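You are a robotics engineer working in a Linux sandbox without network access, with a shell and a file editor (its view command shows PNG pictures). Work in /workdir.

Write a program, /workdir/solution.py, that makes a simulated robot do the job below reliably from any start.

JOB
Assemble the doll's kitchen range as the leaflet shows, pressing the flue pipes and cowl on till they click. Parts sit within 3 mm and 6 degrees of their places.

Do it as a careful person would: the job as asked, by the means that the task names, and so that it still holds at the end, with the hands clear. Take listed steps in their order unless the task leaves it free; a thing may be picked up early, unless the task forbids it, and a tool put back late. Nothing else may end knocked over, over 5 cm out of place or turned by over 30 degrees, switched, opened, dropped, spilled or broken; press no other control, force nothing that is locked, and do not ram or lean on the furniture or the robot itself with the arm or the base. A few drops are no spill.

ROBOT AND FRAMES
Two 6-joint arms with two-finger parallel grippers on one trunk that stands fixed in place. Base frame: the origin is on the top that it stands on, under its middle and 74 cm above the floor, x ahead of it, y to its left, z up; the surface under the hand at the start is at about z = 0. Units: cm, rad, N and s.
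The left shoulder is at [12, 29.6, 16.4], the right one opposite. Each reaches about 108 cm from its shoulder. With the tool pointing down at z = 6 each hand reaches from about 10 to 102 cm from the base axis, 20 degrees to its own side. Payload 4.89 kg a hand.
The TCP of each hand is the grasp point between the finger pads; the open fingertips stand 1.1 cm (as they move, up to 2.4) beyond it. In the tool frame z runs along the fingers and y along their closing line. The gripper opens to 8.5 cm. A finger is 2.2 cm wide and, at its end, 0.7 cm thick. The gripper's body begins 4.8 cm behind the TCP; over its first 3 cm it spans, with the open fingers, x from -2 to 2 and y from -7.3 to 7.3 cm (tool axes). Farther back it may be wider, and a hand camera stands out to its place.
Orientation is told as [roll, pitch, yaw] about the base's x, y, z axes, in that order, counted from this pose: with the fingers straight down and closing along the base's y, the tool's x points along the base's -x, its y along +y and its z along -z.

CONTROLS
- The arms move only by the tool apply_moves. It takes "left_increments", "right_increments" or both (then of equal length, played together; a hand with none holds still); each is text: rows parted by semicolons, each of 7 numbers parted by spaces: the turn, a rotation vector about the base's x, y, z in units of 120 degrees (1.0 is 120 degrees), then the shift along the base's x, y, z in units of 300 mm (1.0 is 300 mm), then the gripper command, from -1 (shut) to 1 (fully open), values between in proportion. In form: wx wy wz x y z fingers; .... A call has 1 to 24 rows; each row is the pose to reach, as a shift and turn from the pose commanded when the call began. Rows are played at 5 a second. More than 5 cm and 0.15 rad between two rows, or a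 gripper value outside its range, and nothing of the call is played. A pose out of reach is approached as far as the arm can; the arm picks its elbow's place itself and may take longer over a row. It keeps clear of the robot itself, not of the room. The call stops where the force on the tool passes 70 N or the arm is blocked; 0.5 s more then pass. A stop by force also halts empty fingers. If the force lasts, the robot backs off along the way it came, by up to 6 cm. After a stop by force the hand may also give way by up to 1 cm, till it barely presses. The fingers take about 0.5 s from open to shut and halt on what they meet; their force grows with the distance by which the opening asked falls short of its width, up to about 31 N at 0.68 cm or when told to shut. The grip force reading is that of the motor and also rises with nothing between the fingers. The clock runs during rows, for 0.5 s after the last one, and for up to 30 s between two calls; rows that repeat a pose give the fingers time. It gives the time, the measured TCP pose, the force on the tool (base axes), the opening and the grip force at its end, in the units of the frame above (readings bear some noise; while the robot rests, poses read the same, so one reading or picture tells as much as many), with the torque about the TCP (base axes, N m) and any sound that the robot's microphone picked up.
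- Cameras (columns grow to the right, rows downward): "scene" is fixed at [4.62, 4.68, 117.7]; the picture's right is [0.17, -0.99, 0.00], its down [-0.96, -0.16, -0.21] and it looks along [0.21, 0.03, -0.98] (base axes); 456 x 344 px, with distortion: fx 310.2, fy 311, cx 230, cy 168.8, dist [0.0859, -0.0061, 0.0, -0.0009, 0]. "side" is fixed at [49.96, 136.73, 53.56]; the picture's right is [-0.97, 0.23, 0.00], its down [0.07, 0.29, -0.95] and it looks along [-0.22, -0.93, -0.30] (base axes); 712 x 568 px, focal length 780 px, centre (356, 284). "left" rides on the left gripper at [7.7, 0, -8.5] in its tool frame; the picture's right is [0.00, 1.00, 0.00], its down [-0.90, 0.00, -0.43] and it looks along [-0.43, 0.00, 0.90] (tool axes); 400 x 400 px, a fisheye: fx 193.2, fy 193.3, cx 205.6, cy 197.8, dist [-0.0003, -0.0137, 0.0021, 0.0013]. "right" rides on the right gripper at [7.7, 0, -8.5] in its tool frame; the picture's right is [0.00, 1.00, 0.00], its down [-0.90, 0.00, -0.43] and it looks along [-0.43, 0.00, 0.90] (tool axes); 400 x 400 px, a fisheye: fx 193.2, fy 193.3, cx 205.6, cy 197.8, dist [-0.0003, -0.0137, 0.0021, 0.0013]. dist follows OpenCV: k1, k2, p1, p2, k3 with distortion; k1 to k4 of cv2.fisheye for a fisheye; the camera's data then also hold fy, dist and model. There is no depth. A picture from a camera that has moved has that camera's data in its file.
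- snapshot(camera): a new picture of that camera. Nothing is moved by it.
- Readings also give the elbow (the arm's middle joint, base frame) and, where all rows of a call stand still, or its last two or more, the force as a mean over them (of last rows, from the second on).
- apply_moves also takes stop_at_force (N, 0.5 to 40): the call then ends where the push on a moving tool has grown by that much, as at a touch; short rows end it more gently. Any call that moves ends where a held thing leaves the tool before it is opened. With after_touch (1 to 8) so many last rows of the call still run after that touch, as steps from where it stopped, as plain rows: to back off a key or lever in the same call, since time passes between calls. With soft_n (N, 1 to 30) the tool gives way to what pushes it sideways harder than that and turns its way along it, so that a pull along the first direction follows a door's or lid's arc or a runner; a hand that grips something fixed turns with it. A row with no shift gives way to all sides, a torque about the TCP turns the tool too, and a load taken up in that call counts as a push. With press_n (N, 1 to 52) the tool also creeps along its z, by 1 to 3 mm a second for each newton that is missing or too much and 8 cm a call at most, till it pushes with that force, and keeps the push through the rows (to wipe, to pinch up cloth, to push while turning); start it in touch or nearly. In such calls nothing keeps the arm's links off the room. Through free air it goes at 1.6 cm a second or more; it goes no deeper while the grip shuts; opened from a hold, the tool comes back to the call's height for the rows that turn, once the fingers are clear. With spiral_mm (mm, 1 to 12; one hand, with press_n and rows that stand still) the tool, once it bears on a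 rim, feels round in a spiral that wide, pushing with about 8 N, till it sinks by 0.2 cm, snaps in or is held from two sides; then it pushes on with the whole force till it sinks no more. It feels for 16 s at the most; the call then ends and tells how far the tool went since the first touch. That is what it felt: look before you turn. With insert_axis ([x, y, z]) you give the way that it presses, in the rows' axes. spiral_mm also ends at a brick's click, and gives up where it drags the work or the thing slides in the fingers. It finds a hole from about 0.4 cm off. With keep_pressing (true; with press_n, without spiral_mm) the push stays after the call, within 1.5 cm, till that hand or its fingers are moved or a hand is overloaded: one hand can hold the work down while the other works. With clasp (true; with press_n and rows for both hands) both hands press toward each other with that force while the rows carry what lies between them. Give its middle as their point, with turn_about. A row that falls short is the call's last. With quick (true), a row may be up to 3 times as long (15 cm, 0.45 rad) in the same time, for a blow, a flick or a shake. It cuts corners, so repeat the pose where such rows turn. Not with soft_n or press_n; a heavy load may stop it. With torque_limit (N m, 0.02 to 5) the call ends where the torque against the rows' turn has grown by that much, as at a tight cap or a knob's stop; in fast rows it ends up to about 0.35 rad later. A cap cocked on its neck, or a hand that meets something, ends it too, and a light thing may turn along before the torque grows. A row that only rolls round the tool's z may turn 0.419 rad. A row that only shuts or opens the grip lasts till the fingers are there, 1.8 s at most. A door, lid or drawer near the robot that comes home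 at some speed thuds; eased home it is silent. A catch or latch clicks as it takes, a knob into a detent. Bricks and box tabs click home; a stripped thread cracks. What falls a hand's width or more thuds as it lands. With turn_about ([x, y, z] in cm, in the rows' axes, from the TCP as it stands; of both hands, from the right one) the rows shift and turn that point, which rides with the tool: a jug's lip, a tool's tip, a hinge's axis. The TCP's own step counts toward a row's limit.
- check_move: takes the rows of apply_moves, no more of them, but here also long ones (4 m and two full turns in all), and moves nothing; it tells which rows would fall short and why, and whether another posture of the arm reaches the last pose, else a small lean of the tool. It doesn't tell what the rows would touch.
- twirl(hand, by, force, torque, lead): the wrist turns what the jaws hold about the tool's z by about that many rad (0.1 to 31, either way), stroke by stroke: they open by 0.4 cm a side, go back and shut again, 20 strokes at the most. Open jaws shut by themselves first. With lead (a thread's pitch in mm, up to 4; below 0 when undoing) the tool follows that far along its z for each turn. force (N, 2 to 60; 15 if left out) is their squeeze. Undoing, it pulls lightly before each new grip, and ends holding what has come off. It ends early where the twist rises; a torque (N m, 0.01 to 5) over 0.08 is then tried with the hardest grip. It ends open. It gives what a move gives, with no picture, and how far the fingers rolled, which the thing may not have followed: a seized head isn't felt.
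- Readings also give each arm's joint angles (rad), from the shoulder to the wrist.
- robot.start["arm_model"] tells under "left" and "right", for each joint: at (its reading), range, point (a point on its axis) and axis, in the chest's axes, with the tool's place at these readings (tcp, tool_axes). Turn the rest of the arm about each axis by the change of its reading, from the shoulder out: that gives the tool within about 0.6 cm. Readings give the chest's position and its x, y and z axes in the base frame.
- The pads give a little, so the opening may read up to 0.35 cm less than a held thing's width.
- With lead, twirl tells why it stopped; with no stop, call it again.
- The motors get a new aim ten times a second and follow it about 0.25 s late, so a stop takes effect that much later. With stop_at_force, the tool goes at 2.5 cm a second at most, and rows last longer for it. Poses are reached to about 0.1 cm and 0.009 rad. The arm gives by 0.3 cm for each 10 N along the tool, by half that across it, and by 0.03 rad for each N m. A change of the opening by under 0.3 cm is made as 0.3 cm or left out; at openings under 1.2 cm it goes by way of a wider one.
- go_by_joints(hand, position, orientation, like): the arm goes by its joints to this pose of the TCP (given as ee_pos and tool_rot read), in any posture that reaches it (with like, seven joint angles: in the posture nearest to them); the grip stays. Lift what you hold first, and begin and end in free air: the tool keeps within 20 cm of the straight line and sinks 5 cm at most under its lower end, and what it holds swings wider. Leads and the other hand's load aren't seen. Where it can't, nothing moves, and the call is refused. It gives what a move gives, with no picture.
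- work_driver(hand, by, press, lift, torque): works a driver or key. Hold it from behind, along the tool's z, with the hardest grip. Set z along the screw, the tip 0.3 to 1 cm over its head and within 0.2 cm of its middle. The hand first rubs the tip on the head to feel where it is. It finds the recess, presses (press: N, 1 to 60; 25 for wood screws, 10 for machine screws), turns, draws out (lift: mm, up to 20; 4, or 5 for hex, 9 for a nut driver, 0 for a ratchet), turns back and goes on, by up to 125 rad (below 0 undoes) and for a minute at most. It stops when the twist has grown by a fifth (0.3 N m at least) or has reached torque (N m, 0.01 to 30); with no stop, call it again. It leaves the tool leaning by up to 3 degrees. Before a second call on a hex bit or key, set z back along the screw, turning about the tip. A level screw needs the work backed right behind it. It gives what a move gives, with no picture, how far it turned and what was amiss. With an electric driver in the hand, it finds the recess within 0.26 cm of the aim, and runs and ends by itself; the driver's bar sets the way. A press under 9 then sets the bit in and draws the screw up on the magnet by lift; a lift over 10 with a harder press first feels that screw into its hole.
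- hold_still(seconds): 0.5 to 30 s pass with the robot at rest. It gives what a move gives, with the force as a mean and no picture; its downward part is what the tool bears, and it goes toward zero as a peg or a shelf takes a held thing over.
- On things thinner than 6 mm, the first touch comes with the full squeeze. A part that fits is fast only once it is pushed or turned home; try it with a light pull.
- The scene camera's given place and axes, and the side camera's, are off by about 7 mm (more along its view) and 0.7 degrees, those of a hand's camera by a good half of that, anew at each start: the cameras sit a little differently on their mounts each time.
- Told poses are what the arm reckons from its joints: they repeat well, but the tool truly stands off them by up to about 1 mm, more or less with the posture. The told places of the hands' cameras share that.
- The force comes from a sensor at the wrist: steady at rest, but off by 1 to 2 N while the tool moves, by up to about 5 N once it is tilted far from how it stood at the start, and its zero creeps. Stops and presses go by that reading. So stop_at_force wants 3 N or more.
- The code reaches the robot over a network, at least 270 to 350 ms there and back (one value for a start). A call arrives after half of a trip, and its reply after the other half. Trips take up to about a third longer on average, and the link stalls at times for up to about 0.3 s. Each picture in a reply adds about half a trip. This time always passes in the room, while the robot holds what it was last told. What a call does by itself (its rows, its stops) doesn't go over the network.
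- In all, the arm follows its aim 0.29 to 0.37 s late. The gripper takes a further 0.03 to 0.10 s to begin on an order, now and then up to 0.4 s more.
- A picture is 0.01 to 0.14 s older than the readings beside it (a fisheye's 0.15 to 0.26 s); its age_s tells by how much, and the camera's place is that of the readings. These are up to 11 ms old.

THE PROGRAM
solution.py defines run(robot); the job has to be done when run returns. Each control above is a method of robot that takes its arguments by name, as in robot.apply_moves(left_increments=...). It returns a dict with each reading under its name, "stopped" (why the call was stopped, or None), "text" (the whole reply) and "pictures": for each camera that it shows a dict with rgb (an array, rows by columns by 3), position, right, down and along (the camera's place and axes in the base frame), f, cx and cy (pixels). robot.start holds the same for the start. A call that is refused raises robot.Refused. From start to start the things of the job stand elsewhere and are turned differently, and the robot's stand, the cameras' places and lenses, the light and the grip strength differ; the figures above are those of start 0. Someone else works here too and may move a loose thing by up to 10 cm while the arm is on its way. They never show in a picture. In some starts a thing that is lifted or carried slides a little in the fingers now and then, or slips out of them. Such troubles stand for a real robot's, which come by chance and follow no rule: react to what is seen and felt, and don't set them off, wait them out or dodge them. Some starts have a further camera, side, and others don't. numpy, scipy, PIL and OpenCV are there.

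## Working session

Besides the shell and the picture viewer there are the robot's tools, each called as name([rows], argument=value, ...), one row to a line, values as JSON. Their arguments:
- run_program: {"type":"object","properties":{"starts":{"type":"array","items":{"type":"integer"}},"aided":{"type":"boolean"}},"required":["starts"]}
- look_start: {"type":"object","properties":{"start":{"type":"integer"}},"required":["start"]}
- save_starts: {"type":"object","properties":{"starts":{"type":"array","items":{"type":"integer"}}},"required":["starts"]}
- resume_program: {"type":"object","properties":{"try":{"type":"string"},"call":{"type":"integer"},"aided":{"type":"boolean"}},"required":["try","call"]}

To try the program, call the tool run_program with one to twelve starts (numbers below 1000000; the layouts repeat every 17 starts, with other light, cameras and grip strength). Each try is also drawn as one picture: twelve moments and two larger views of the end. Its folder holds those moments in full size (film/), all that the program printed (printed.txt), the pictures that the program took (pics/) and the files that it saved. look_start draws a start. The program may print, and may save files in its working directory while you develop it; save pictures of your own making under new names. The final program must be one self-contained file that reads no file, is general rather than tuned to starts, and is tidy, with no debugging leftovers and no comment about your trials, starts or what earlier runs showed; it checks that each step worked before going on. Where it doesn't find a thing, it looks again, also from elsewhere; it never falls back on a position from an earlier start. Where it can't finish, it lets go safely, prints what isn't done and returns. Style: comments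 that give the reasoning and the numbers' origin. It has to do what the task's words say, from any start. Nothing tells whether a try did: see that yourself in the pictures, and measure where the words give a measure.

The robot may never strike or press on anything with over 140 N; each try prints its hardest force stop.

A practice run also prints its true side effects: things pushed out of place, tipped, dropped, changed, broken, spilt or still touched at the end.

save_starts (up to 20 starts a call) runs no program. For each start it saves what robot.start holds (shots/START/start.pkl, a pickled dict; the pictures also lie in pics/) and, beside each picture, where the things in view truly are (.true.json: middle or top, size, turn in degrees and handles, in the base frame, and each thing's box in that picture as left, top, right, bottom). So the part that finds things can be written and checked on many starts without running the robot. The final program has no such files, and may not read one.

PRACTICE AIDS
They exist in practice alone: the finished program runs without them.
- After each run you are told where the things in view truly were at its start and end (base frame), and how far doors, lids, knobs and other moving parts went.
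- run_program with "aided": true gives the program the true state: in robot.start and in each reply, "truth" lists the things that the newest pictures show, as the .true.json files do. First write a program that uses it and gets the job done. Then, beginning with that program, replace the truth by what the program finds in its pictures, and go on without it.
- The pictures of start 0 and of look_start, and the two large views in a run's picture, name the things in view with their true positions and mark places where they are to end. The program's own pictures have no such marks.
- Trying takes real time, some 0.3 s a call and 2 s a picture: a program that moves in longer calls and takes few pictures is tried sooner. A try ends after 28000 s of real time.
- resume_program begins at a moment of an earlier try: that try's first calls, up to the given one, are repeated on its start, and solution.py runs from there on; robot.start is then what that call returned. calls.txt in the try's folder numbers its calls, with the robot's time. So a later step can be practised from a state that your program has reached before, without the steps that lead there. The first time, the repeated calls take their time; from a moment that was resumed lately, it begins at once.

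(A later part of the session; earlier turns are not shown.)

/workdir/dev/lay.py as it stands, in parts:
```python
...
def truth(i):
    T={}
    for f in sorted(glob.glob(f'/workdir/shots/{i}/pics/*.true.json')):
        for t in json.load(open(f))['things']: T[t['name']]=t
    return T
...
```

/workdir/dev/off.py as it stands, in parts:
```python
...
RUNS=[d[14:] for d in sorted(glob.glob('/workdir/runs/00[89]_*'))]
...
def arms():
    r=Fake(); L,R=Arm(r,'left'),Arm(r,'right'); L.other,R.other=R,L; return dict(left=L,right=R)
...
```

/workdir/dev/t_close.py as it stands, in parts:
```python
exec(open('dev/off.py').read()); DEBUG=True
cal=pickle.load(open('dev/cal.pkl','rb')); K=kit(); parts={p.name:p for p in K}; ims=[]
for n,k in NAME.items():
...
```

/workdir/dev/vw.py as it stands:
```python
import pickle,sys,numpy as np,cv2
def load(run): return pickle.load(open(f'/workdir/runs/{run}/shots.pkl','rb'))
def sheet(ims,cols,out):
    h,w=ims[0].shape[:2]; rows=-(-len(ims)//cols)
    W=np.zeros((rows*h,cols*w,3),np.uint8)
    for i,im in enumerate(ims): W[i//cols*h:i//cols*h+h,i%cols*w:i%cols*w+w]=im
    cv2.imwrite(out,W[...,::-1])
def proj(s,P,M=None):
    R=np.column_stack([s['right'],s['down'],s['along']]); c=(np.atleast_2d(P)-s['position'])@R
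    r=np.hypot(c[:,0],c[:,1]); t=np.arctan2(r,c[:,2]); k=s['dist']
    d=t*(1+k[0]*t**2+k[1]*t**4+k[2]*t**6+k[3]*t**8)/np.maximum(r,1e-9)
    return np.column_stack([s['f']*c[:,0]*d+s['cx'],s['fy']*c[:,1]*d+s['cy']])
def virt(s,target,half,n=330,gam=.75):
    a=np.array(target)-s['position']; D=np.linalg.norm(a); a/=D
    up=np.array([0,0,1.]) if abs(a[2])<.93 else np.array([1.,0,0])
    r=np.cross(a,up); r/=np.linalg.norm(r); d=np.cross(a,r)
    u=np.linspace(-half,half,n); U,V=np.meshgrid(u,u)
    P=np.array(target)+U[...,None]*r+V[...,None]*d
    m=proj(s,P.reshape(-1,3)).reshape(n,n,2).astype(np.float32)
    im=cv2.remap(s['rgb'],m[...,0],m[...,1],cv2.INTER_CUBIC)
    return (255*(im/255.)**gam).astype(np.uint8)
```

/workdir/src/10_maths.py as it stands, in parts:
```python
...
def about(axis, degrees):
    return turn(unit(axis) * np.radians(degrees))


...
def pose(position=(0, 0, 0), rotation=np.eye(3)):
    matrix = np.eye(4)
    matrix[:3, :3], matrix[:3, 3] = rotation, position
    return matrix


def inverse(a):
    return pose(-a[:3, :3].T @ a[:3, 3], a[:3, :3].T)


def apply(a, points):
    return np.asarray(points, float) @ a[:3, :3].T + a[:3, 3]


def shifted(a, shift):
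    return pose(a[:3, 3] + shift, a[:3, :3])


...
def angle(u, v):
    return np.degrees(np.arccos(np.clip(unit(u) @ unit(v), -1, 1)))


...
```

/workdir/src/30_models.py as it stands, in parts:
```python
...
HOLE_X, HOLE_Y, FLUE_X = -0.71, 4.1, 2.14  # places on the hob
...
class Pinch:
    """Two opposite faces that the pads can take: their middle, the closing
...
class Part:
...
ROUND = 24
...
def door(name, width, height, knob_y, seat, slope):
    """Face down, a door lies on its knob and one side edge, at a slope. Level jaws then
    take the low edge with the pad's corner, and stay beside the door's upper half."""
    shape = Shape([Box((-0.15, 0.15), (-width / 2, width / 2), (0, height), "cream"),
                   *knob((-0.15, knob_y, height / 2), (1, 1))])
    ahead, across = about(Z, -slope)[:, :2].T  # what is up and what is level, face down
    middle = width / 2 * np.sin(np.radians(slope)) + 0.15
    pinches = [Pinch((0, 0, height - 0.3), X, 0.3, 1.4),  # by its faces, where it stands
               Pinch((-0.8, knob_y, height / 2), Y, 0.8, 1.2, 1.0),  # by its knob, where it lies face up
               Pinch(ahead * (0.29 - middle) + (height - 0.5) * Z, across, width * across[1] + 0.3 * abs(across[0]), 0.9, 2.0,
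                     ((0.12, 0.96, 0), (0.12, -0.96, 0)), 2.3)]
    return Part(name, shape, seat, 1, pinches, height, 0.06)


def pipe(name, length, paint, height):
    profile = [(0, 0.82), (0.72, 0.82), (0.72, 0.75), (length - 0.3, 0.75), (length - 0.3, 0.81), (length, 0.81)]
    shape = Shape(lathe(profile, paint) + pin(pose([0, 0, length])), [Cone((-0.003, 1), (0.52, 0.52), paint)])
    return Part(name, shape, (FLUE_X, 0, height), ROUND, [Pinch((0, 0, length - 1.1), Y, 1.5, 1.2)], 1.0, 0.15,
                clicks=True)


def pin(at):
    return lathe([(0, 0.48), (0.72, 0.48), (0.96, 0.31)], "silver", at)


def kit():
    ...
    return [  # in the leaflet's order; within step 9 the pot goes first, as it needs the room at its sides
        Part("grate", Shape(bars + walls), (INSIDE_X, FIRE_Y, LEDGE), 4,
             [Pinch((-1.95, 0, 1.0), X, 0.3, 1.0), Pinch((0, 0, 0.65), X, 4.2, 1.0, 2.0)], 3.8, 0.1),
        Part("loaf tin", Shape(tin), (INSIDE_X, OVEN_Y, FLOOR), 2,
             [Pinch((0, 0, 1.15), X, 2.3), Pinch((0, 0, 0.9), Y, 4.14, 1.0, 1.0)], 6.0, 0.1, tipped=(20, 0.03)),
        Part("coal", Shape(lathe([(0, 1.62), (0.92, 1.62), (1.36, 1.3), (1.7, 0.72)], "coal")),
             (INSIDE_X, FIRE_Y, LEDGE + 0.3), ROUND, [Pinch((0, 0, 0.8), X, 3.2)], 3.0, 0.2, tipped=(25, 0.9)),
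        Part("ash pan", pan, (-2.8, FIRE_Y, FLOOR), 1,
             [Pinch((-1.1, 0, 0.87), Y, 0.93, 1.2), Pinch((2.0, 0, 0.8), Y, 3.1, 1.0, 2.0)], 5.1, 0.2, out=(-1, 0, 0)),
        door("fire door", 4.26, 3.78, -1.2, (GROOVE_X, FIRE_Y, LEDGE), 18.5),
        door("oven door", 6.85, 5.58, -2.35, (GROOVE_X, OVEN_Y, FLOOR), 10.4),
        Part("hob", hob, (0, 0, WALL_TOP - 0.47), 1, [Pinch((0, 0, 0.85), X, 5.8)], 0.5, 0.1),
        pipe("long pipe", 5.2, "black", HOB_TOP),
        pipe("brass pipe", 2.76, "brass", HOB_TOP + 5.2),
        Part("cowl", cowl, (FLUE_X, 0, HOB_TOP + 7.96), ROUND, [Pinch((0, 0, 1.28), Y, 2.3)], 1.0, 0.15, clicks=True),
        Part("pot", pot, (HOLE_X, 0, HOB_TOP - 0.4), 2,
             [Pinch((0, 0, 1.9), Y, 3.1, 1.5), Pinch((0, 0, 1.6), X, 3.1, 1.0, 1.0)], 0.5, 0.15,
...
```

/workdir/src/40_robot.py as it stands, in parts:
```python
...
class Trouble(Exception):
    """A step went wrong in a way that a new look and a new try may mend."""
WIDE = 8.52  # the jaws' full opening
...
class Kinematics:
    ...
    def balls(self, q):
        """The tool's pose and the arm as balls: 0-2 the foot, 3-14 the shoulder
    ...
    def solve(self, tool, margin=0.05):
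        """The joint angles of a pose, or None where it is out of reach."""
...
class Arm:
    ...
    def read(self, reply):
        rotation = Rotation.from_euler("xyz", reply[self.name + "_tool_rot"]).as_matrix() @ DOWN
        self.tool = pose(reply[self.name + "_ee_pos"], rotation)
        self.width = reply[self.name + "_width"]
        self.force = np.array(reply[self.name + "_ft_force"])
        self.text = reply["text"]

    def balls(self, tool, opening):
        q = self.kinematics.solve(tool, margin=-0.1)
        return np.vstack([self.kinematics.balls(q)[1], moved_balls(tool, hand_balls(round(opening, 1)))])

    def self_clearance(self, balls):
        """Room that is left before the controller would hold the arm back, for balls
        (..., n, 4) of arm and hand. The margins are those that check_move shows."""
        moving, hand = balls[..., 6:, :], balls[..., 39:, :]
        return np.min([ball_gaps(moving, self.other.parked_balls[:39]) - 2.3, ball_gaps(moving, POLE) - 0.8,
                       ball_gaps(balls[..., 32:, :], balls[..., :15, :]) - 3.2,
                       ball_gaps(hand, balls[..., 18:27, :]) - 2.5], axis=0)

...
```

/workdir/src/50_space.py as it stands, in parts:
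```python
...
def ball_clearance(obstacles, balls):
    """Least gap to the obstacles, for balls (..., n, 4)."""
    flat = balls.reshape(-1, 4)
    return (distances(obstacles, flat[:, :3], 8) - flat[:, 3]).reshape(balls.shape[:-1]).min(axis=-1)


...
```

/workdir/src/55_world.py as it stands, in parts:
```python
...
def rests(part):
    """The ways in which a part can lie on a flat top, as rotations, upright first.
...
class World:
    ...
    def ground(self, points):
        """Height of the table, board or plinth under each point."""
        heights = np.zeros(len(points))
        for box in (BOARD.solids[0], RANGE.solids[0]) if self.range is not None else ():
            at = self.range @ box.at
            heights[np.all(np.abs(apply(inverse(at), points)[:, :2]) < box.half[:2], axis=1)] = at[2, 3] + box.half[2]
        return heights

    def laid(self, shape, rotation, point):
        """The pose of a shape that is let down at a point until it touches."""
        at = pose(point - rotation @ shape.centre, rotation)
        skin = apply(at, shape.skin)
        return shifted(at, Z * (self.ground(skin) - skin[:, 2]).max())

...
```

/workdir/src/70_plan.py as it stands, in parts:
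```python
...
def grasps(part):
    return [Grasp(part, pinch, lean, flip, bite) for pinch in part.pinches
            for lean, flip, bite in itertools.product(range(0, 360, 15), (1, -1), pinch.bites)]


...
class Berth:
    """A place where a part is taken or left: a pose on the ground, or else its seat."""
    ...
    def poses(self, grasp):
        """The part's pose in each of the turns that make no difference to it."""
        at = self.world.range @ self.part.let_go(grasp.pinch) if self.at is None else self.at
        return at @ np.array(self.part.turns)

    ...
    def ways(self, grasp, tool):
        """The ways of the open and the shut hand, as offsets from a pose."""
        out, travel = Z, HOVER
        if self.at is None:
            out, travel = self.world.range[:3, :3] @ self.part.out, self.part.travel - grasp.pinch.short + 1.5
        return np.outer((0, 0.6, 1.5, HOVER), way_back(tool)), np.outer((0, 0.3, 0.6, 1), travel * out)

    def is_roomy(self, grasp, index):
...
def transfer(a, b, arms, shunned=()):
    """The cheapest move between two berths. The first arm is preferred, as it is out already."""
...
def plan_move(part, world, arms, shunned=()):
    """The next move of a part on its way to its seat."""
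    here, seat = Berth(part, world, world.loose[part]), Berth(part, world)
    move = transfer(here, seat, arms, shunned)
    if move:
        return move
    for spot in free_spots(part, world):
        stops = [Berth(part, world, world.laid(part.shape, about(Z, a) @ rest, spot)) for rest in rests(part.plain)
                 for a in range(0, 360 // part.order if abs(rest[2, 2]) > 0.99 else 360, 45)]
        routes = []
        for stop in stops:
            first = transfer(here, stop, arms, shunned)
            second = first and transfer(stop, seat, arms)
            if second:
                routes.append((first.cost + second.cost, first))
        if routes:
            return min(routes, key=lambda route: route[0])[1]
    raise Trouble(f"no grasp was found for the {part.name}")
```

```bash
cd /workdir && mkdir -p dev/loose && cp /tmp/loose*.pkl dev/loose/ && cat > dev/t_plan.py <<'E'
exec(open('dev/off.py').read())
cal=pickle.load(open('dev/cal.pkl','rb')); K=kit()
only=[a for a in sys.argv[1:] if not a.isdigit()]; nums=[a for a in sys.argv[1:] if a.isdigit()]
for run in [r for r in RUNS if r[9:] in nums or not nums]:
    A=arms(); W=World(); W.range=cal[run,'at']; L=pickle.load(open(f'dev/loose/loose{run[9:]}.pkl','rb')); W.loose={p:L[p.name] for p in K}
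    for a in A.values(): a.aim=a.parked
    order=[A['left'],A['right']]; o=[]
    for p in K:
        t=time.process_time(); s=p.name[:6]+':'
        while not only or p.name in only:
            try: m=plan_move(p,W,order)
            except Trouble as e: s+='!!NONE'; break
            order=[m.arm,m.arm.other]; g=m.grasp
            s+='%s%d/%d/%d c%.1f%s'%(m.arm.name[0].upper(),[x is g.pinch for x in p.pinches].index(True),angle((m.start@g.tool)[:3,2],-Z),angle((m.end@g.tool)[:3,2],-Z),g.cost,'' if m.final else ' >> ')
            W.loose[p]=m.end
            if m.final: break
        dt=time.process_time()-t
        if not only or p.name in only: o.append(s+(' (%ds)'%dt if dt>5 else ''))
        del W.loose[p]; W.fitted[p]=pose(p.seat)
    print('L%d'%(int(run[9:][0:][len('start'):] if run[9:].startswith('start') else run[9:])%17),' | '.join(o),flush=True)
E
time (./py dev/t_plan.py 2 7 > /tmp/f1.txt &  ./py dev/t_plan.py 27 29 > /tmp/f2.txt; wait); cat /tmp/f1.txt /tmp/f2.txt
```

```text
L2 grate:R0/0/0 c0.3 | loaf t:R0/0/20 c0.3 | coal:R0/0/25 c1.0 | ash pa:R0/14/15 c1.3 | fire d:!!NONE | oven d:R0/0/0 c0.0 | hob:R0/0/0 c0.3 | long p:R0/0/0 c0.3 >> R0/45/45 c1.3 (8s) | brass :L0/30/59 c1.3 | cowl:L0/0/0 c0.0 | pot:L0/45/45 c0.0 | cover:L0/0/0 c0.6 | kettle:L0/0/0 c0.0 | lid:L0/0/0 c0.6
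L7 grate:R0/9/14 c1.0 >> R0/0/0 c0.3 (9s) | loaf t:!!NONE (11s) | coal:R0/0/24 c1.0 | ash pa:!!NONE | fire d:R2/0/0 c2.0 >> R2/45/45 c2.0 | oven d:R0/1/0 c0.0 | hob:R0/0/0 c0.3 | long p:R0/44/45 c1.3 | brass :R0/44/45 c1.3 | cowl:R0/0/0 c0.0 | pot:R0/15/14 c0.0 | cover:R0/15/15 c0.6 | kettle:R0/0/0 c0.0 | lid:R0/45/44 c1.3 (5s)
L10 grate:R0/0/0 c0.3 | loaf t:R0/1/19 c0.3 | coal:R0/0/24 c1.0 | ash pa:!!NONE | fire d:R2/0/0 c2.0 >> R2/45/45 c2.0 | oven d:R0/2/0 c0.0 | hob:R0/1/0 c0.3 | long p:R0/45/44 c1.3 | brass :L0/29/60 c1.3 | cowl:L0/0/0 c0.0 | pot:L0/46/44 c0.0 | cover:L0/1/0 c0.0 | kettle:L0/0/0 c0.0 | lid:L0/0/0 c0.6
L12 grate:R0/2/0 c0.3 | loaf t:R0/3/19 c0.3 | coal:R0/0/24 c1.0 | ash pa:!!NONE | fire d:!!NONE | oven d:R0/0/0 c0.0 | hob:R0/0/0 c0.3 | long p:!!NONE (32s) | brass :L0/14/14 c0.6 >> L0/45/45 c1.3 (16s) | cowl:L0/0/0 c0.0 | pot:!!NONE | cover:L0/0/0 c0.0 | kettle:L0/0/0 c0.0 | lid:R0/30/29 c1.3 (5s)
real	1m27.648s
user	2m26.284s
sys	0m0.208s
```

```bash
cd /workdir && cat > dev/t_diag.py <<'E'
exec(open('dev/off.py').read())
from collections import Counter,defaultdict
cal=pickle.load(open('dev/cal.pkl','rb')); K=kit()
def why(b,arm,g):
    if not np.isfinite(b.lean(g).min()): return None
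    if not g.fits: return None
    best=0; names=['ik','room','self','links','OK']
    for i in np.flatnonzero(np.isfinite(b.lean(g))):
        tool=b.poses(g)[i]@g.tool; ends=[tool]+[shifted(tool,w[-1]) for w in b.ways(g,tool)]
        if not b.is_roomy(g,i): best=max(best,0); continue
        if arm.kinematics.solve(tool,.15) is None or any(arm.kinematics.solve(e) is None for e in ends): best=max(best,1); continue
        B=[arm.balls(e,WIDE) for e in ends]
        if min(arm.self_clearance(x) for x in B)<=0: best=max(best,2); continue
        if min(ball_clearance(b.fixed+b.loose,x[6:39]) for x in B)<=1.5: best=max(best,3); continue
        return '+'
    return '.ksl'[best]
for num in sys.argv[2:]:
    run=[r for r in RUNS if r[9:]==num][0]
    A=arms(); W=World(); W.range=cal[run,'at']; L=pickle.load(open(f'dev/loose/loose{num}.pkl','rb')); W.loose={p:L[p.name] for p in K}
    for a in A.values(): a.aim=a.parked
    for p in K:
        if p.name==sys.argv[1]: break
        del W.loose[p]; W.fitted[p]=pose(p.seat)
    print(num,'range',W.range[:2,3].round(0),'part',W.loose[p][:3,3].round(1),'x',W.loose[p][:3,0].round(2),'z',W.loose[p][:3,2].round(2))
    G=grasps(p)
    for nm,b in(('here',Berth(p,W,W.loose[p])),('seat',Berth(p,W))):
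      for h,a in A.items():
        i=0
        for pi,pin_ in enumerate(p.pinches):
            o=[]
            for lean in range(0,360,15):
                s=''
                for flip in(1,-1):
                    r=[why(b,a,g) for g in G[i:i+len(pin_.bites)]]; i+=len(pin_.bites); r=[x for x in r if x]
                    s+=max(r,key='.ksl+'.index) if r else ' '
                if s.strip(): o.append('%d:%s'%(lean if lean<=180 else lean-360,s))
            if o: print('  ',nm,h[0],pi,' '.join(sorted(o,key=lambda x:int(x.split(':')[0]))))
E
(./py dev/t_diag.py "ash pan" 2 7 27 29 > /tmp/f1.txt &  ./py dev/t_diag.py "fire door" 2 29 > /tmp/f2.txt; wait); cat /tmp/f1.txt /tmp/f2.txt
```

```text
2 range [25.  7.] part [34.7 -5.7  0.9] x [-0.72 -0.7  -0.  ] z [-0. -0.  1.]
   here l 0 -60:.. -45:.. -30:.. -15:++ 0:++ 15:++
   here l 1 -45:++ -30:++ -15:++ 0:++ 15:++ 30:++ 45:ss 60:s.
   here r 0 -60:.. -45:.. -30:.. -15:k+ 0:k+ 15:k+
   here r 1 -45:k+ -30:k+ -15:k+ 0:k+ 15:k+ 30:kk 45:kk 60:k.
   seat l 0 -60:.. -45:.. -30:kk -15:kk 0:.. 15:..
   seat l 1 -45:.. -30:.. -15:.. 0:.. 15:.. 30:.. 45:.. 60:..
   seat r 0 -60:.. -45:.. -30:ss -15:++ 0:.. 15:..
   seat r 1 -45:.. -30:.. -15:.. 0:.. 15:.. 30:.. 45:.. 60:..
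7 range [25. -3.] part [38.1  4.9  0.9] x [-0.92 -0.39 -0.01] z [-0.03  0.03  1.  ]
   here l 0 -60:.. -45:.. -30:.. -15:++ 0:++ 15:++
   here l 1 -45:++ -30:++ -15:++ 0:++ 15:++ 30:.. 45:.. 60:..
   here r 0 -60:.. -45:.. -30:.. -15:++ 0:++ 15:++
   here r 1 -45:k+ -30:++ -15:++ 0:++ 15:++ 30:.. 45:.. 60:..
   seat l 0 -60:.. -45:.. -30:.. -15:.. 0:.. 15:..
   seat l 1 -45:.. -30:.. -15:.. 0:.. 15:.. 30:.. 45:.. 60:..
   seat r 0 -60:.. -45:.. -30:.. -15:.. 0:.. 15:..
   seat r 1 -45:.. -30:.. -15:.. 0:.. 15:.. 30:.. 45:.. 60:..
27 range [25.  7.] part [40.6 23.7  0.9] x [-1.    0.01  0.  ] z [0.   0.02 1.  ]
   here l 0 -60:.. -45:.. -30:.. -15:.. 0:k+ 15:kk
   here l 1 -45:.+ -30:k+ -15:k+ 0:k+ 15:.. 30:.. 45:.. 60:k.
   here r 0 -60:.. -45:.. -30:.. -15:.. 0:++ 15:++
   here r 1 -45:.+ -30:++ -15:++ 0:++ 15:.. 30:.. 45:.. 60:l.
   seat l 0 -60:.. -45:.. -30:kk -15:kk 0:.. 15:..
   seat l 1 -45:.. -30:.. -15:.. 0:.. 15:.. 30:.. 45:.. 60:..
   seat r 0 -60:.. -45:.. -30:ss -15:++ 0:.. 15:..
   seat r 1 -45:.. -30:.. -15:.. 0:.. 15:.. 30:.. 45:.. 60:..
29 range [25. -3.] part [28.4 12.   1. ] x [ 1.    0.02 -0.02] z [0.02 0.   1.  ]
   here l 0 -60:.. -45:.. -30:.. -15:kk 0:++ 15:++
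   here l 1 -45:kk -30:kk -15:kk 0:++ 15:++ 30:++ 45:++ 60:..
   here r 0 -60:.. -45:.. -30:.. -15:++ 0:++ 15:++
   here r 1 -45:ll -30:++ -15:++ 0:++ 15:++ 30:++ 45:++ 60:..
   seat l 0 -60:.. -45:.. -30:.. -15:.. 0:.. 15:..
   seat l 1 -45:.. -30:.. -15:.. 0:.. 15:.. 30:.. 45:.. 60:..
   seat r 0 -60:.. -45:.. -30:.. -15:.. 0:.. 15:..
   seat r 1 -45:.. -30:.. -15:.. 0:.. 15:.. 30:.. 45:.. 60:..
2 range [25.  7.] part [43.  34.2  1.7] x [0.18 0.26 0.95] z [-0.84  0.55  0.01]
   here l 2 30:.. 45:.. 60:.. 75:.. 90:.. 105:.. 120:.. 135:.. 150:..
   here r 2 30:.. 45:.. 60:.. 75:.. 90:.. 105:.. 120:.. 135:.. 150:..
   seat l 0 -60:kk -45:kk -30:kk -15:kk 0:++ 15:++ 30:++ 45:++ 60:++
   seat l 1 -60:.. -45:.. -30:.. -15:.. 0:..
   seat l 2 -60:kk -45:kk -30:kk -15:++ 0:++ 15:++ 30:+k 45:+k 60:+k
   seat r 0 -60:k+ -45:++ -30:++ -15:++ 0:++ 15:++ 30:++ 45:++ 60:++
   seat r 1 -60:.. -45:.. -30:.. -15:.. 0:..
   seat r 2 -60:++ -45:++ -30:++ -15:++ 0:++ 15:++ 30:++ 45:++ 60:++
29 range [25. -3.] part [40.  25.5  1.8] x [0.17 0.26 0.95] z [ 0.9  -0.43 -0.04]
   here l 2 45:.. 60:.. 75:.. 90:.. 105:.. 120:.. 135:..
   here r 2 45:.. 60:.. 75:.. 90:.. 105:.. 120:.. 135:..
   seat l 0 -60:kk -45:kk -30:kk -15:++ 0:++ 15:++ 30:++ 45:++ 60:ss
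   seat l 1 -60:.. -45:.. -30:.. -15:.. 0:..
   seat l 2 -60:kk -45:++ -30:++ -15:++ 0:++ 15:++ 30:++ 45:++ 60:+k
   seat r 0 -60:++ -45:++ -30:++ -15:++ 0:++ 15:++ 30:++ 45:kk 60:kk
   seat r 1 -60:.. -45:.. -30:.. -15:.. 0:..
   seat r 2 -60:ss -45:++ -30:++ -15:++ 0:++ 15:++ 30:++ 45:++ 60:++
```

```bash
cd /workdir && python3 - <<'E'
s=open('src/30_models.py').read()
s=s.replace('((0.12, 0.96, 0), (0.12, -0.96, 0)), 2.3)]','((0.05, 1.05, 0), (0.05, -1.05, 0)), 2.3)]')
s=s.replace('''               Pinch((-0.8, knob_y, height / 2), Y, 0.8, 1.2, 1.0),''','''               Pinch((-0.8, knob_y, height / 2), Y, 0.8, 1.2, 1.0, short=height - 1.3),''')
s=s.replace('''[Pinch((-1.1, 0, 0.87), Y, 0.93, 1.2), Pinch((2.0, 0, 0.8), Y, 3.1, 1.0, 2.0)], 5.1''','''[Pinch((1.3, 0, 0.95), Y, 3.1, short=3.4), Pinch((-1.2, 0, 0.87), Y, 0.93, 1.2, 1.0, short=0.8)], 5.1''')
open('src/30_models.py','w').write(s)
s=open('src/70_plan.py').read()
s=s.replace('self.part.travel - grasp.pinch.short + 1.5','self.part.travel - grasp.pinch.short + (1.5 if self.part.out[2] else 0.6)')
open('src/70_plan.py','w').write(s)
E
(./py dev/t_diag.py "ash pan" 7 29 > /tmp/f1.txt;./py dev/t_diag.py "loaf tin" 7 >> /tmp/f1.txt ) &  (./py dev/t_diag.py "long pipe" 29 > /tmp/f2.txt;  ./py dev/t_diag.py "pot" 29 >> /tmp/f2.txt); wait; cat /tmp/f1.txt /tmp/f2.txt
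```

```text
7 range [25. -3.] part [38.1  4.9  0.9] x [-0.92 -0.39 -0.01] z [-0.03  0.03  1.  ]
   here l 0 -30:++ -15:++ 0:++ 15:++ 30:.. 45:.. 60:..
   here l 1 -60:.. -45:.. -30:.. -15:++ 0:++ 15:++
   here r 0 -30:++ -15:++ 0:++ 15:++ 30:.. 45:.. 60:..
   here r 1 -60:.. -45:.. -30:.. -15:++ 0:++ 15:++
   seat l 0 -30:.+ -15:++ 0:++ 15:.. 30:.. 45:.. 60:..
   seat l 1 -60:.. -45:.. -30:.. -15:.+ 0:++ 15:..
   seat r 0 -30:.+ -15:++ 0:++ 15:.. 30:.. 45:.. 60:..
   seat r 1 -60:.. -45:.. -30:.. -15:.+ 0:++ 15:..
29 range [25. -3.] part [28.4 12.   1. ] x [ 1.    0.02 -0.02] z [0.02 0.   1.  ]
   here l 0 -30:kk -15:kk 0:++ 15:++ 30:++ 45:.. 60:..
   here l 1 -60:.. -45:.. -30:.. -15:kk 0:++ 15:++
   here r 0 -30:++ -15:++ 0:++ 15:++ 30:++ 45:.. 60:..
   here r 1 -60:.. -45:.. -30:.. -15:++ 0:++ 15:++
   seat l 0 -30:.+ -15:++ 0:++ 15:.. 30:.. 45:.. 60:..
   seat l 1 -60:.. -45:.. -30:.. -15:.+ 0:++ 15:..
   seat r 0 -30:.+ -15:++ 0:++ 15:.. 30:.. 45:.. 60:..
   seat r 1 -60:.. -45:.. -30:.. -15:.+ 0:++ 15:..
7 range [25. -3.] part [15.3 12.   1.1] x [ 0. -0. -1.] z [-0.93 -0.37  0.  ]
   here l 1 -150:.+ -135:++ -120:kk -105:kk -90:kk -75:kk -60:kk -45:s. -30:.. 30:.. 45:.s 60:kk 75:kk 90:kk 105:kk 120:kk 135:++ 150:+.
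   here r 1 -150:.+ -135:++ -120:++ -105:++ -90:++ -75:++ -60:ss -45:s. -30:.. 30:.. 45:.s 60:ss 75:++ 90:++ 105:++ 120:++ 135:++ 150:+.
   seat l 0 -60:.. -45:.. -30:.. -15:++ 0:++ 15:++ 30:.. 45:.. 60:..
   seat l 1 -75:.. -60:.. -45:.. -30:.. -15:.. 0:.. 15:.. 30:.. 45:.. 60:.. 75:..
   seat r 0 -60:.. -45:.. -30:.. -15:++ 0:++ 15:++ 30:.. 45:.. 60:..
   seat r 1 -75:.. -60:.. -45:.. -30:.. -15:.. 0:.. 15:.. 30:.. 45:.. 60:.. 75:..
29 range [25. -3.] part [33.3 -7.4  1.6] x [-0.76  0.42 -0.5 ] z [-0.49 -0.87  0.01]
   here l 0 -150:.. -135:.. -120:.. -105:.. -90:.. -75:.. -60:.. -45:.. -30:.. 30:.. 45:.. 60:.. 75:.. 90:.. 105:.. 120:.. 135:.. 150:..
   here r 0 -150:.. -135:.. -120:.. -105:.. -90:.. -75:.. -60:.. -45:.. -30:.. 30:.. 45:.. 60:.. 75:.. 90:.. 105:.. 120:.. 135:.. 150:..
   seat l 0 -60:++ -45:++ -30:++ -15:++ 0:++ 15:++ 30:++ 45:++ 60:++
   seat r 0 -60:++ -45:++ -30:++ -15:++ 0:++ 15:++ 30:++ 45:++ 60:++
29 range [25. -3.] part [ 12.7 -16.4   2.7] x [ 0.31 -0.95 -0.01] z [-0.    0.01 -1.  ]
   here l 0 -165:s+ -150:s+ -135:sk -120:s. 120:.s 135:ks 150:+s 165:+s 180:ss
   here l 1 -165:ss -150:ss -135:ll -120:s. 120:.s 135:ll 150:ss 165:ss 180:ss
   here r 0 -165:kk -150:++ -135:kk -120:k. 120:.k 135:kk 150:++ 165:kk 180:kk
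   here r 1 -165:kk -150:++ -135:lk -120:k. 120:.k 135:kl 150:++ 165:kk 180:kk
   seat l 0 -60:++ -45:++ -30:++ -15:++ 0:++ 15:++ 30:++ 45:++ 60:++
   seat l 1 -60:.. -45:.. -30:.. -15:.. 0:.. 15:.. 30:.. 45:.. 60:..
   seat r 0 -60:++ -45:++ -30:++ -15:++ 0:++ 15:++ 30:++ 45:++ 60:++
   seat r 1 -60:.. -45:.. -30:.. -15:.. 0:.. 15:.. 30:.. 45:.. 60:..
```

```bash
cd /workdir && python3 - <<'E'
s=open('src/30_models.py').read()
old=s[s.index('    return Part(name, shape, (FLUE_X, 0, height), ROUND'):s.index('def pin(at)')]
s=s.replace(old,'''    pinches = [Pinch((0, 0, z), Y, 1.5, 1.0, abs(z - 0.6 * length) / 3) for z in np.arange(length - 0.9, 0.8, -0.9)]
    return Part(name, shape, (FLUE_X, 0, height), ROUND, pinches, 1.0, 0.15, clicks=True)


''')
open('src/30_models.py','w').write(s)
s=open('src/70_plan.py').read()
a=s.index('    for spot in free_spots(part, world):')
s=s[:a]+'''    stops = [Berth(part, world, world.laid(part.shape, about(Z, a) @ rest, spot))
             for spot in free_spots(part, world) for rest in rests(part.plain)
             for a in range(0, 360 // part.order if abs(rest[2, 2]) > 0.99 else 360, 45)]
    goals = {seat: 0}
    for _ in range(3):  # backwards from the seat, by one more stop each time
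        nearer = {}
        for stop in stops:
            onward = None if stop in goals else next(filter(None, (transfer(stop, goal, arms) for goal in goals)), None)
            if onward:
                nearer[stop] = onward.cost
                move = transfer(here, stop, arms, shunned)
                if move:
                    routes.append((move.cost + onward.cost, move))
            if len(routes) > 2:
                break
        if routes:
            return min(routes, key=lambda route: route[0])[1]
        stops, goals = [stop for stop in stops if stop not in nearer], nearer
    raise Trouble(f"no grasp was found for the {part.name}")


'''
s=s.replace("    goals = {seat: 0}\n","    goals, routes = [seat], []\n").replace("nearer = {}","nearer = []").replace("nearer[stop] = onward.cost","nearer.append(stop)").replace("None if stop in goals else next(","next(")
open('src/70_plan.py','w').write(s)
E
cat > /tmp/d.py <<'E'
from lay import truth
print({k:(v['centre'],v['tilt']) for k,v in truth(12).items()})
E
./py /tmp/d.py
time (timeout 570 ./py dev/t_plan.py 2 7 9 23 18 20 22 25 > /tmp/f1.txt & timeout 570 ./py dev/t_plan.py 27 29 30 31 34 38 45 49 > /tmp/f2.txt; wait); cat /tmp/f1.txt /tmp/f2.txt
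```

```text
{'fire grate': ([19.9, 33.8, 1.6], 0), 'glowing coal heap': ([25.4, 23.3, 1.8], 0), 'loaf tin': ([19.1, 24.9, 2.0], 0), 'ash pan': ([30.1, 12.0, 1.8], 0), 'fire door panel': ([41.7, 24.5, 1.3], 90), 'oven door panel': ([37.0, 22.0, 3.7], 0), 'hob plate': ([39.1, 9.5, 1.9], 0), 'hotplate cover': ([13.9, -7.1, 1.1], 0), 'stew pot': ([12.7, -16.3, 1.3], 0), 'stew pot lid': ([21.2, -27.1, 1.9], 0), 'tiny kettle': ([36.9, -2.7, 3.0], 0), 'long flue pipe': ([31.8, -10.0, 1.7], 89), 'brass flue pipe': ([27.4, -29.1, 1.7], 88), 'flue cowl': ([39.9, -14.4, 2.0], 0), 'range leaflet': ([61.4, -4.3, 13.3], 0), 'beige project board': ([33.5, -3.0, 1.1], 0)}
L2 grate:R0/0/0 c0.3 | loaf t:R0/0/20 c0.3 | coal:R0/0/25 c1.0 | ash pa:R0/0/0 c0.0 | fire d:!!NONE (5s) | oven d:R0/0/0 c0.0 | hob:R0/0/0 c0.3 | long p:R2/29/60 c1.5 (10s) | brass :L0/30/59 c1.4 (10s) | cowl:L0/0/0 c0.0 | pot:L0/45/45 c0.0 | cover:L0/0/0 c0.6 | kettle:L0/0/0 c0.0 | lid:L0/0/0 c0.6
L6 grate:R0/0/0 c0.3 | loaf t:R0/15/14 c0.0 >> R0/0/19 c0.3 | coal:R0/0/24 c1.0 | ash pa:!!NONE (22s) | fire d:!!NONE (5s) | oven d:R0/2/0 c0.0 | hob:R0/1/0 c0.3 | long p:R1/0/0 c0.4 >> R1/45/44 c1.4 (32s) | brass :L0/29/60 c1.4 (10s) | cowl:L0/0/0 c0.0 | pot:L0/13/14 c0.0 | cover:L0/14/14 c0.3 | kettle:L0/0/0 c0.0 | lid:L0/19/14 c1.0
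L7 grate:R0/9/14 c1.0 >> R0/0/0 c0.3 | loaf t:!!NONE (22s) | coal:R0/0/24 c1.0 | ash pa:R0/2/0 c0.0 | fire d:R2/0/0 c2.0 >> R2/45/45 c2.0 | oven d:R0/1/0 c0.0 | hob:R0/0/0 c0.3 | long p:R1/44/45 c1.4 (6s) | brass :R0/44/45 c1.4 (6s) | cowl:R0/0/0 c0.0 | pot:R0/15/14 c0.0 | cover:R0/15/15 c0.6 | kettle:R0/0/0 c0.0 | lid:R0/45/44 c1.3 (6s)
L9 grate:R0/10/14 c1.0 >> R0/0/0 c0.3 | loaf t:R0/44/45 c0.6 >> R0/0/20 c0.3 (9s) | coal:R0/6/14 c0.6 >> R0/0/25 c1.0 (9s) | ash pa:R0/1/0 c0.0 | fire d:R2/0/0 c2.0 >> R2/45/44 c2.0 | oven d:R0/2/0 c0.0 | hob:R0/0/0 c0.3 | long p:R0/45/44 c1.7 (8s) | brass :L1/0/0 c0.5 >> L0/45/44 c1.4 (26s) | cowl:L0/0/0 c0.0 | pot:R0/44/45 c0.0 | cover:R0/30/30 c0.6 (8s) | kettle:R0/0/0 c0.0 | lid:R0/44/45 c1.3 (6s)
L1 grate:R0/0/0 c0.3 | loaf t:R0/0/20 c0.3 | coal:R0/0/25 c1.0 | ash pa:R0/0/0 c0.0 | fire d:!!NONE (7s) | oven d:R0/0/0 c0.0 | hob:R0/0/0 c0.3 | long p:R1/44/44 c1.4 (6s) | brass :L0/0/0 c0.4 >> L0/45/44 c1.4 (24s) | cowl:L0/0/0 c0.0 | pot:L0/30/30 c0.0 | cover:R0/0/0 c0.0 | kettle:L0/0/0 c0.0 | lid:R0/51/60 c1.3 (9s)
L3 grate:R0/1/0 c0.3 | loaf t:R0/0/19 c0.3 | coal:R0/38/29 c1.3 >> R0/0/24 c1.0 (15s) | ash pa:R0/1/0 c0.0 | fire d:!!NONE (6s) | oven d:R0/1/0 c0.0 | hob:R0/1/0 c0.3 | long p:R1/29/60 c1.4 (9s) | brass :R0/44/44 c1.4 (6s) | cowl:R0/0/0 c0.0 | pot:!!NONE (68s) | cover:R0/32/30 c0.6 (8s) | kettle:R0/0/0 c0.0 | lid:L0/0/0 c0.6
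L5 grate:R0/1/0 c0.3 | loaf t:R0/0/19 c0.3 | coal:R0/0/24 c1.0 | ash pa:R0/1/0 c0.0 | fire d:R2/0/0 c2.0 >> R2/45/45 c2.0 | oven d:R0/0/0 c0.0 | hob:R0/0/0 c0.3 | long p:L3/45/45 c1.8 (12s) | brass :L0/29/60 c1.4 (9s) | cowl:L0/0/0 c0.0 | pot:L0/29/29 c0.0 | cover:L0/0/0 c0.0 | kettle:L0/0/0 c0.0 | lid:L0/15/14 c1.0
L8 grate:R0/12/0 c0.3 | loaf t:R0/14/24 c1.3 | coal:R0/12/25 c1.0 | ash pa:R0/0/0 c0.0 | fire d:R2/0/0 c2.0 >> R2/45/44 c2.0 | oven d:R0/0/0 c0.0 | hob:R0/0/0 c0.3 | long p:L1/30/60 c1.4 (12s) | brass :R0/15/14 c0.7 >> R0/45/44 c1.4 (27s) | cowl:R0/0/0 c0.0 | pot:R0/44/45 c0.0 >> R0/14/15 c0.0 (14s) | cover:L0/0/0 c0.0 | kettle:L0/0/0 c0.0 | lid:R0/29/30 c1.3 (9s)
L10 grate:R0/0/0 c0.3 | loaf t:R0/1/19 c0.3 | coal:R0/0/24 c1.0 | ash pa:R0/0/0 c0.0 | fire d:R2/0/0 c2.0 >> R2/45/45 c2.0 | oven d:R0/2/0 c0.0 | hob:R0/1/0 c0.3 | long p:R1/45/45 c1.4 (6s) | brass :L0/29/60 c1.4 (10s) | cowl:L0/0/0 c0.0 | pot:L0/46/44 c0.0 | cover:L0/1/0 c0.0 | kettle:L0/0/0 c0.0 | lid:L0/0/0 c0.6
L12 grate:R0/2/0 c0.3 | loaf t:R0/3/19 c0.3 | coal:R0/0/24 c1.0 | ash pa:R0/0/0 c0.0 | fire d:!!NONE (5s) | oven d:R0/0/0 c0.0 | hob:R0/0/0 c0.3 | long p:R3/30/29 c1.8 >> R1/45/45 c1.4 (48s) | brass :L1/0/0 c0.8 >> L0/45/45 c1.4 (26s) | cowl:L0/0/0 c0.0 | pot:!!NONE (33s) | cover:L0/0/0 c0.0 | kettle:L0/0/0 c0.0 | lid:R0/30/29 c1.3 (6s)
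L13 grate:R0/1/0 c0.3 | loaf t:R0/0/20 c0.3 | coal:R0/15/14 c0.6 >> R0/0/25 c1.0 (8s) | ash pa:R0/1/0 c0.0 | fire d:!!NONE (13s) | oven d:R0/4/0 c0.0 | hob:R0/0/0 c0.3 | long p:R1/45/44 c1.4 (6s) | brass :R0/44/45 c1.4 (7s) | cowl:R0/15/14 c0.0 | pot:R0/44/45 c0.0 | cover:R0/15/15 c0.3 | kettle:R0/0/0 c0.0 | lid:R0/45/45 c1.3 (6s)
L14 grate:R0/1/0 c0.3 | loaf t:R1/14/14 c1.6 >> R0/0/20 c0.3 (5s) | coal:R0/15/14 c0.6 >> R0/0/25 c1.0 (8s) | ash pa:R0/1/0 c0.0 | fire d:!!NONE (5s) | oven d:R0/0/0 c0.0 | hob:R0/0/0 c0.3 | long p:R1/44/45 c1.4 (6s) | brass :R0/44/45 c1.4 (6s) | cowl:R0/0/0 c0.0 | pot:L0/6/15 c0.0 | cover:L0/29/30 c0.6 (10s) | kettle:L0/0/0 c0.0 | lid:R0/55/45 c1.3 (6s)
L0 grate:R0/1/0 c0.3 | loaf t:R1/0/0 c1.3 >> R0/0/19 c0.3 | coal:R0/0/24 c1.0 | ash pa:R1/0/0 c1.6 | fire d:R2/0/0 c2.0 >> R2/45/45 c2.0 | oven d:R0/0/0 c0.0 | hob:R0/0/0 c0.0 | long p:R1/44/45 c1.4 (6s) | brass :R0/45/45 c1.4 (6s) | cowl:R0/0/0 c0.0 | pot:R0/31/29 c0.0 | cover:R0/15/15 c0.6 | kettle:R0/0/0 c0.0 | lid:R0/0/0 c0.6
L4 grate:L0/0/0 c0.3 | loaf t:R1/30/29 c1.6 >> R0/0/19 c0.3 (12s) | coal:R0/0/24 c1.0 | ash pa:R0/0/0 c0.0 | fire d:!!NONE (6s) | oven d:R0/2/0 c0.0 | hob:R0/0/0 c0.3 | long p:R1/44/45 c1.4 (6s) | brass :R0/45/44 c1.4 (6s) | cowl:R0/0/0 c0.0 | pot:R0/15/14 c0.0 | cover:R0/45/45 c0.6 (6s) | kettle:R0/0/0 c0.0 | lid:L0/15/14 c1.0
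L11 grate:R0/1/0 c0.3 | loaf t:R0/14/19 c0.3 | coal:R0/7/29 c1.3 >> R0/0/24 c1.0 (16s) | ash pa:R0/0/0 c0.0 | fire d:R2/15/15 c2.0 >> R2/45/45 c2.0 | oven d:R0/0/0 c0.0 | hob:R0/0/0 c0.0 | long p:R1/59/29 c1.4 (9s) | brass :L0/0/0 c0.4 >> L0/45/45 c1.4 (25s) | cowl:L0/0/0 c0.0 | pot:L0/15/14 c0.6 | cover:R0/46/45 c1.3 (8s) | kettle:R0/0/0 c0.0 | lid:L0/0/0 c0.6
L15 grate:R0/14/0 c0.3 | loaf t:R0/0/19 c0.3 | coal:R0/0/24 c1.0 | ash pa:R0/5/0 c0.3 | fire d:R2/0/0 c2.0 >> R2/45/45 c2.0 | oven d:R0/1/0 c0.0 | hob:R0/2/0 c0.3 | long p:R1/45/45 c1.4 (6s) | brass :R0/44/45 c1.4 (6s) | cowl:R0/0/0 c0.0 | pot:R0/14/14 c0.0 | cover:R0/15/15 c0.3 | kettle:R0/0/0 c0.0 | lid:L0/30/29 c1.3 (5s)
real	8m25.415s
user	15m0.837s
sys	0m0.190s
```

```bash
cd /workdir && cat > /tmp/d.py <<'E'
exec(open('dev/off.py').read())
cal=pickle.load(open('dev/cal.pkl','rb')); K=kit(); p=K[4]
print(rests(p)[1][2], angle(rests(p)[1][2],X))
for run in RUNS:
    W=World(); W.range=cal[run,'at']; L=pickle.load(open(f'dev/loose/loose{run[9:]}.pkl','rb')); at=L[p.name]
    sk=apply(at,p.shape.skin); print(run[9:],at[2,:3].round(3),(sk[:,2]-W.ground(sk)).min().round(2),apply(at,p.pinches[2].point)[2].round(2),W.range[2,3].round(2),apply(inverse(W.range),at[:3,3]).round(1))
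E
./py /tmp/d.py; ./py dev/t_diag.py "ash pan" 23 | head -5;  ./py dev/t_diag.py "pot" 20 | head -5
```

```text
[ 0.949 -0.316 -0.   ] 18.41468797226811
2 [ 0.95  -0.311  0.011] 0.03 1.2 0.87 [17.8 27.1  0.8]
23 [ 0.956  0.292 -0.043] -0.69 1.26 0.89 [17.3 24.6  0.9]
7 [ 0.948 -0.318  0.007] 0.01 1.19 0.88 [ 9.3 34.   0.8]
9 [ 0.95  -0.312  0.007] 0.0 1.19 0.9 [ 3.8 29.   0.8]
18 [ 0.95  -0.312  0.004] 0.02 1.2 0.89 [18.3 22.8  0.8]
20 [ 0.95  -0.311  0.014] 0.04 1.22 0.87 [16.7 24.2  0.9]
22 [ 0.95  -0.312  0.009] 0.03 1.2 0.87 [ 6.9 27.5  0.8]
25 [ 0.951 -0.309  0.009] 0.01 1.22 0.9 [ 5.9 27.6  0.8]
27 [ 0.951 -0.309  0.008] 0.02 1.2 0.88 [19.2 25.4  0.8]
29 [ 0.952  0.305 -0.039] -0.69 1.27 0.88 [14.9 28.4  1. ]
30 [ 0.954 -0.3    0.024] 0.04 1.28 0.9 [21.5 25.4  0.8]
31 [ 0.957  0.287 -0.037] -0.67 1.26 0.87 [18.8  5.5  0.9]
34 [ 0.951 -0.308  0.012] -0.03 1.15 0.87 [14.9 32.1  0.8]
38 [ 0.951 -0.309  0.004] 0.02 1.22 0.91 [17.2 31.4  0.8]
45 [ 0.95  -0.311  0.007] 0.1 1.27 0.88 [17.7 31.2  0.9]
49 [ 0.951 -0.309  0.01 ] 0.0 1.17 0.87 [20.2 24.9  0.8]
23 range [25.  7.] part [33.1  8.5  1.1] x [-0.14 -0.99 -0.02] z [-0.02 -0.02  1.  ]
   here l 0 -30:.. -15:.. 0:.. 15:.. 30:.. 45:.. 60:..
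   here l 1 -60:.. -45:.. -30:.. -15:.. 0:.. 15:..
   here r 0 -30:.. -15:.. 0:.. 15:.. 30:.. 45:.. 60:..
   here r 1 -60:.. -45:.. -30:.. -15:.. 0:.. 15:..
20 range [25.  7.] part [ 19.6 -32.1   0.7] x [ 1.   -0.06 -0.02] z [-0.03 -0.7   0.71]
   here l 0 -45:.. -30:.. -15:.. 0:.. 15:.. 30:.. 45:..
   here l 1 -105:.. -90:ss -75:ss -60:ss -45:ss -30:ss -15:kk 0:kk 15:kk 30:ss 45:ss 60:ss 75:ss 90:ss 105:..
   here r 0 -45:.. -30:.. -15:.. 0:.. 15:.. 30:.. 45:..
   here r 1 -105:.. -90:kk -75:kk -60:kk -45:kk -30:kk -15:kk 0:kk 15:kk 30:kk 45:kk 60:kk 75:kk 90:kk 105:..
```

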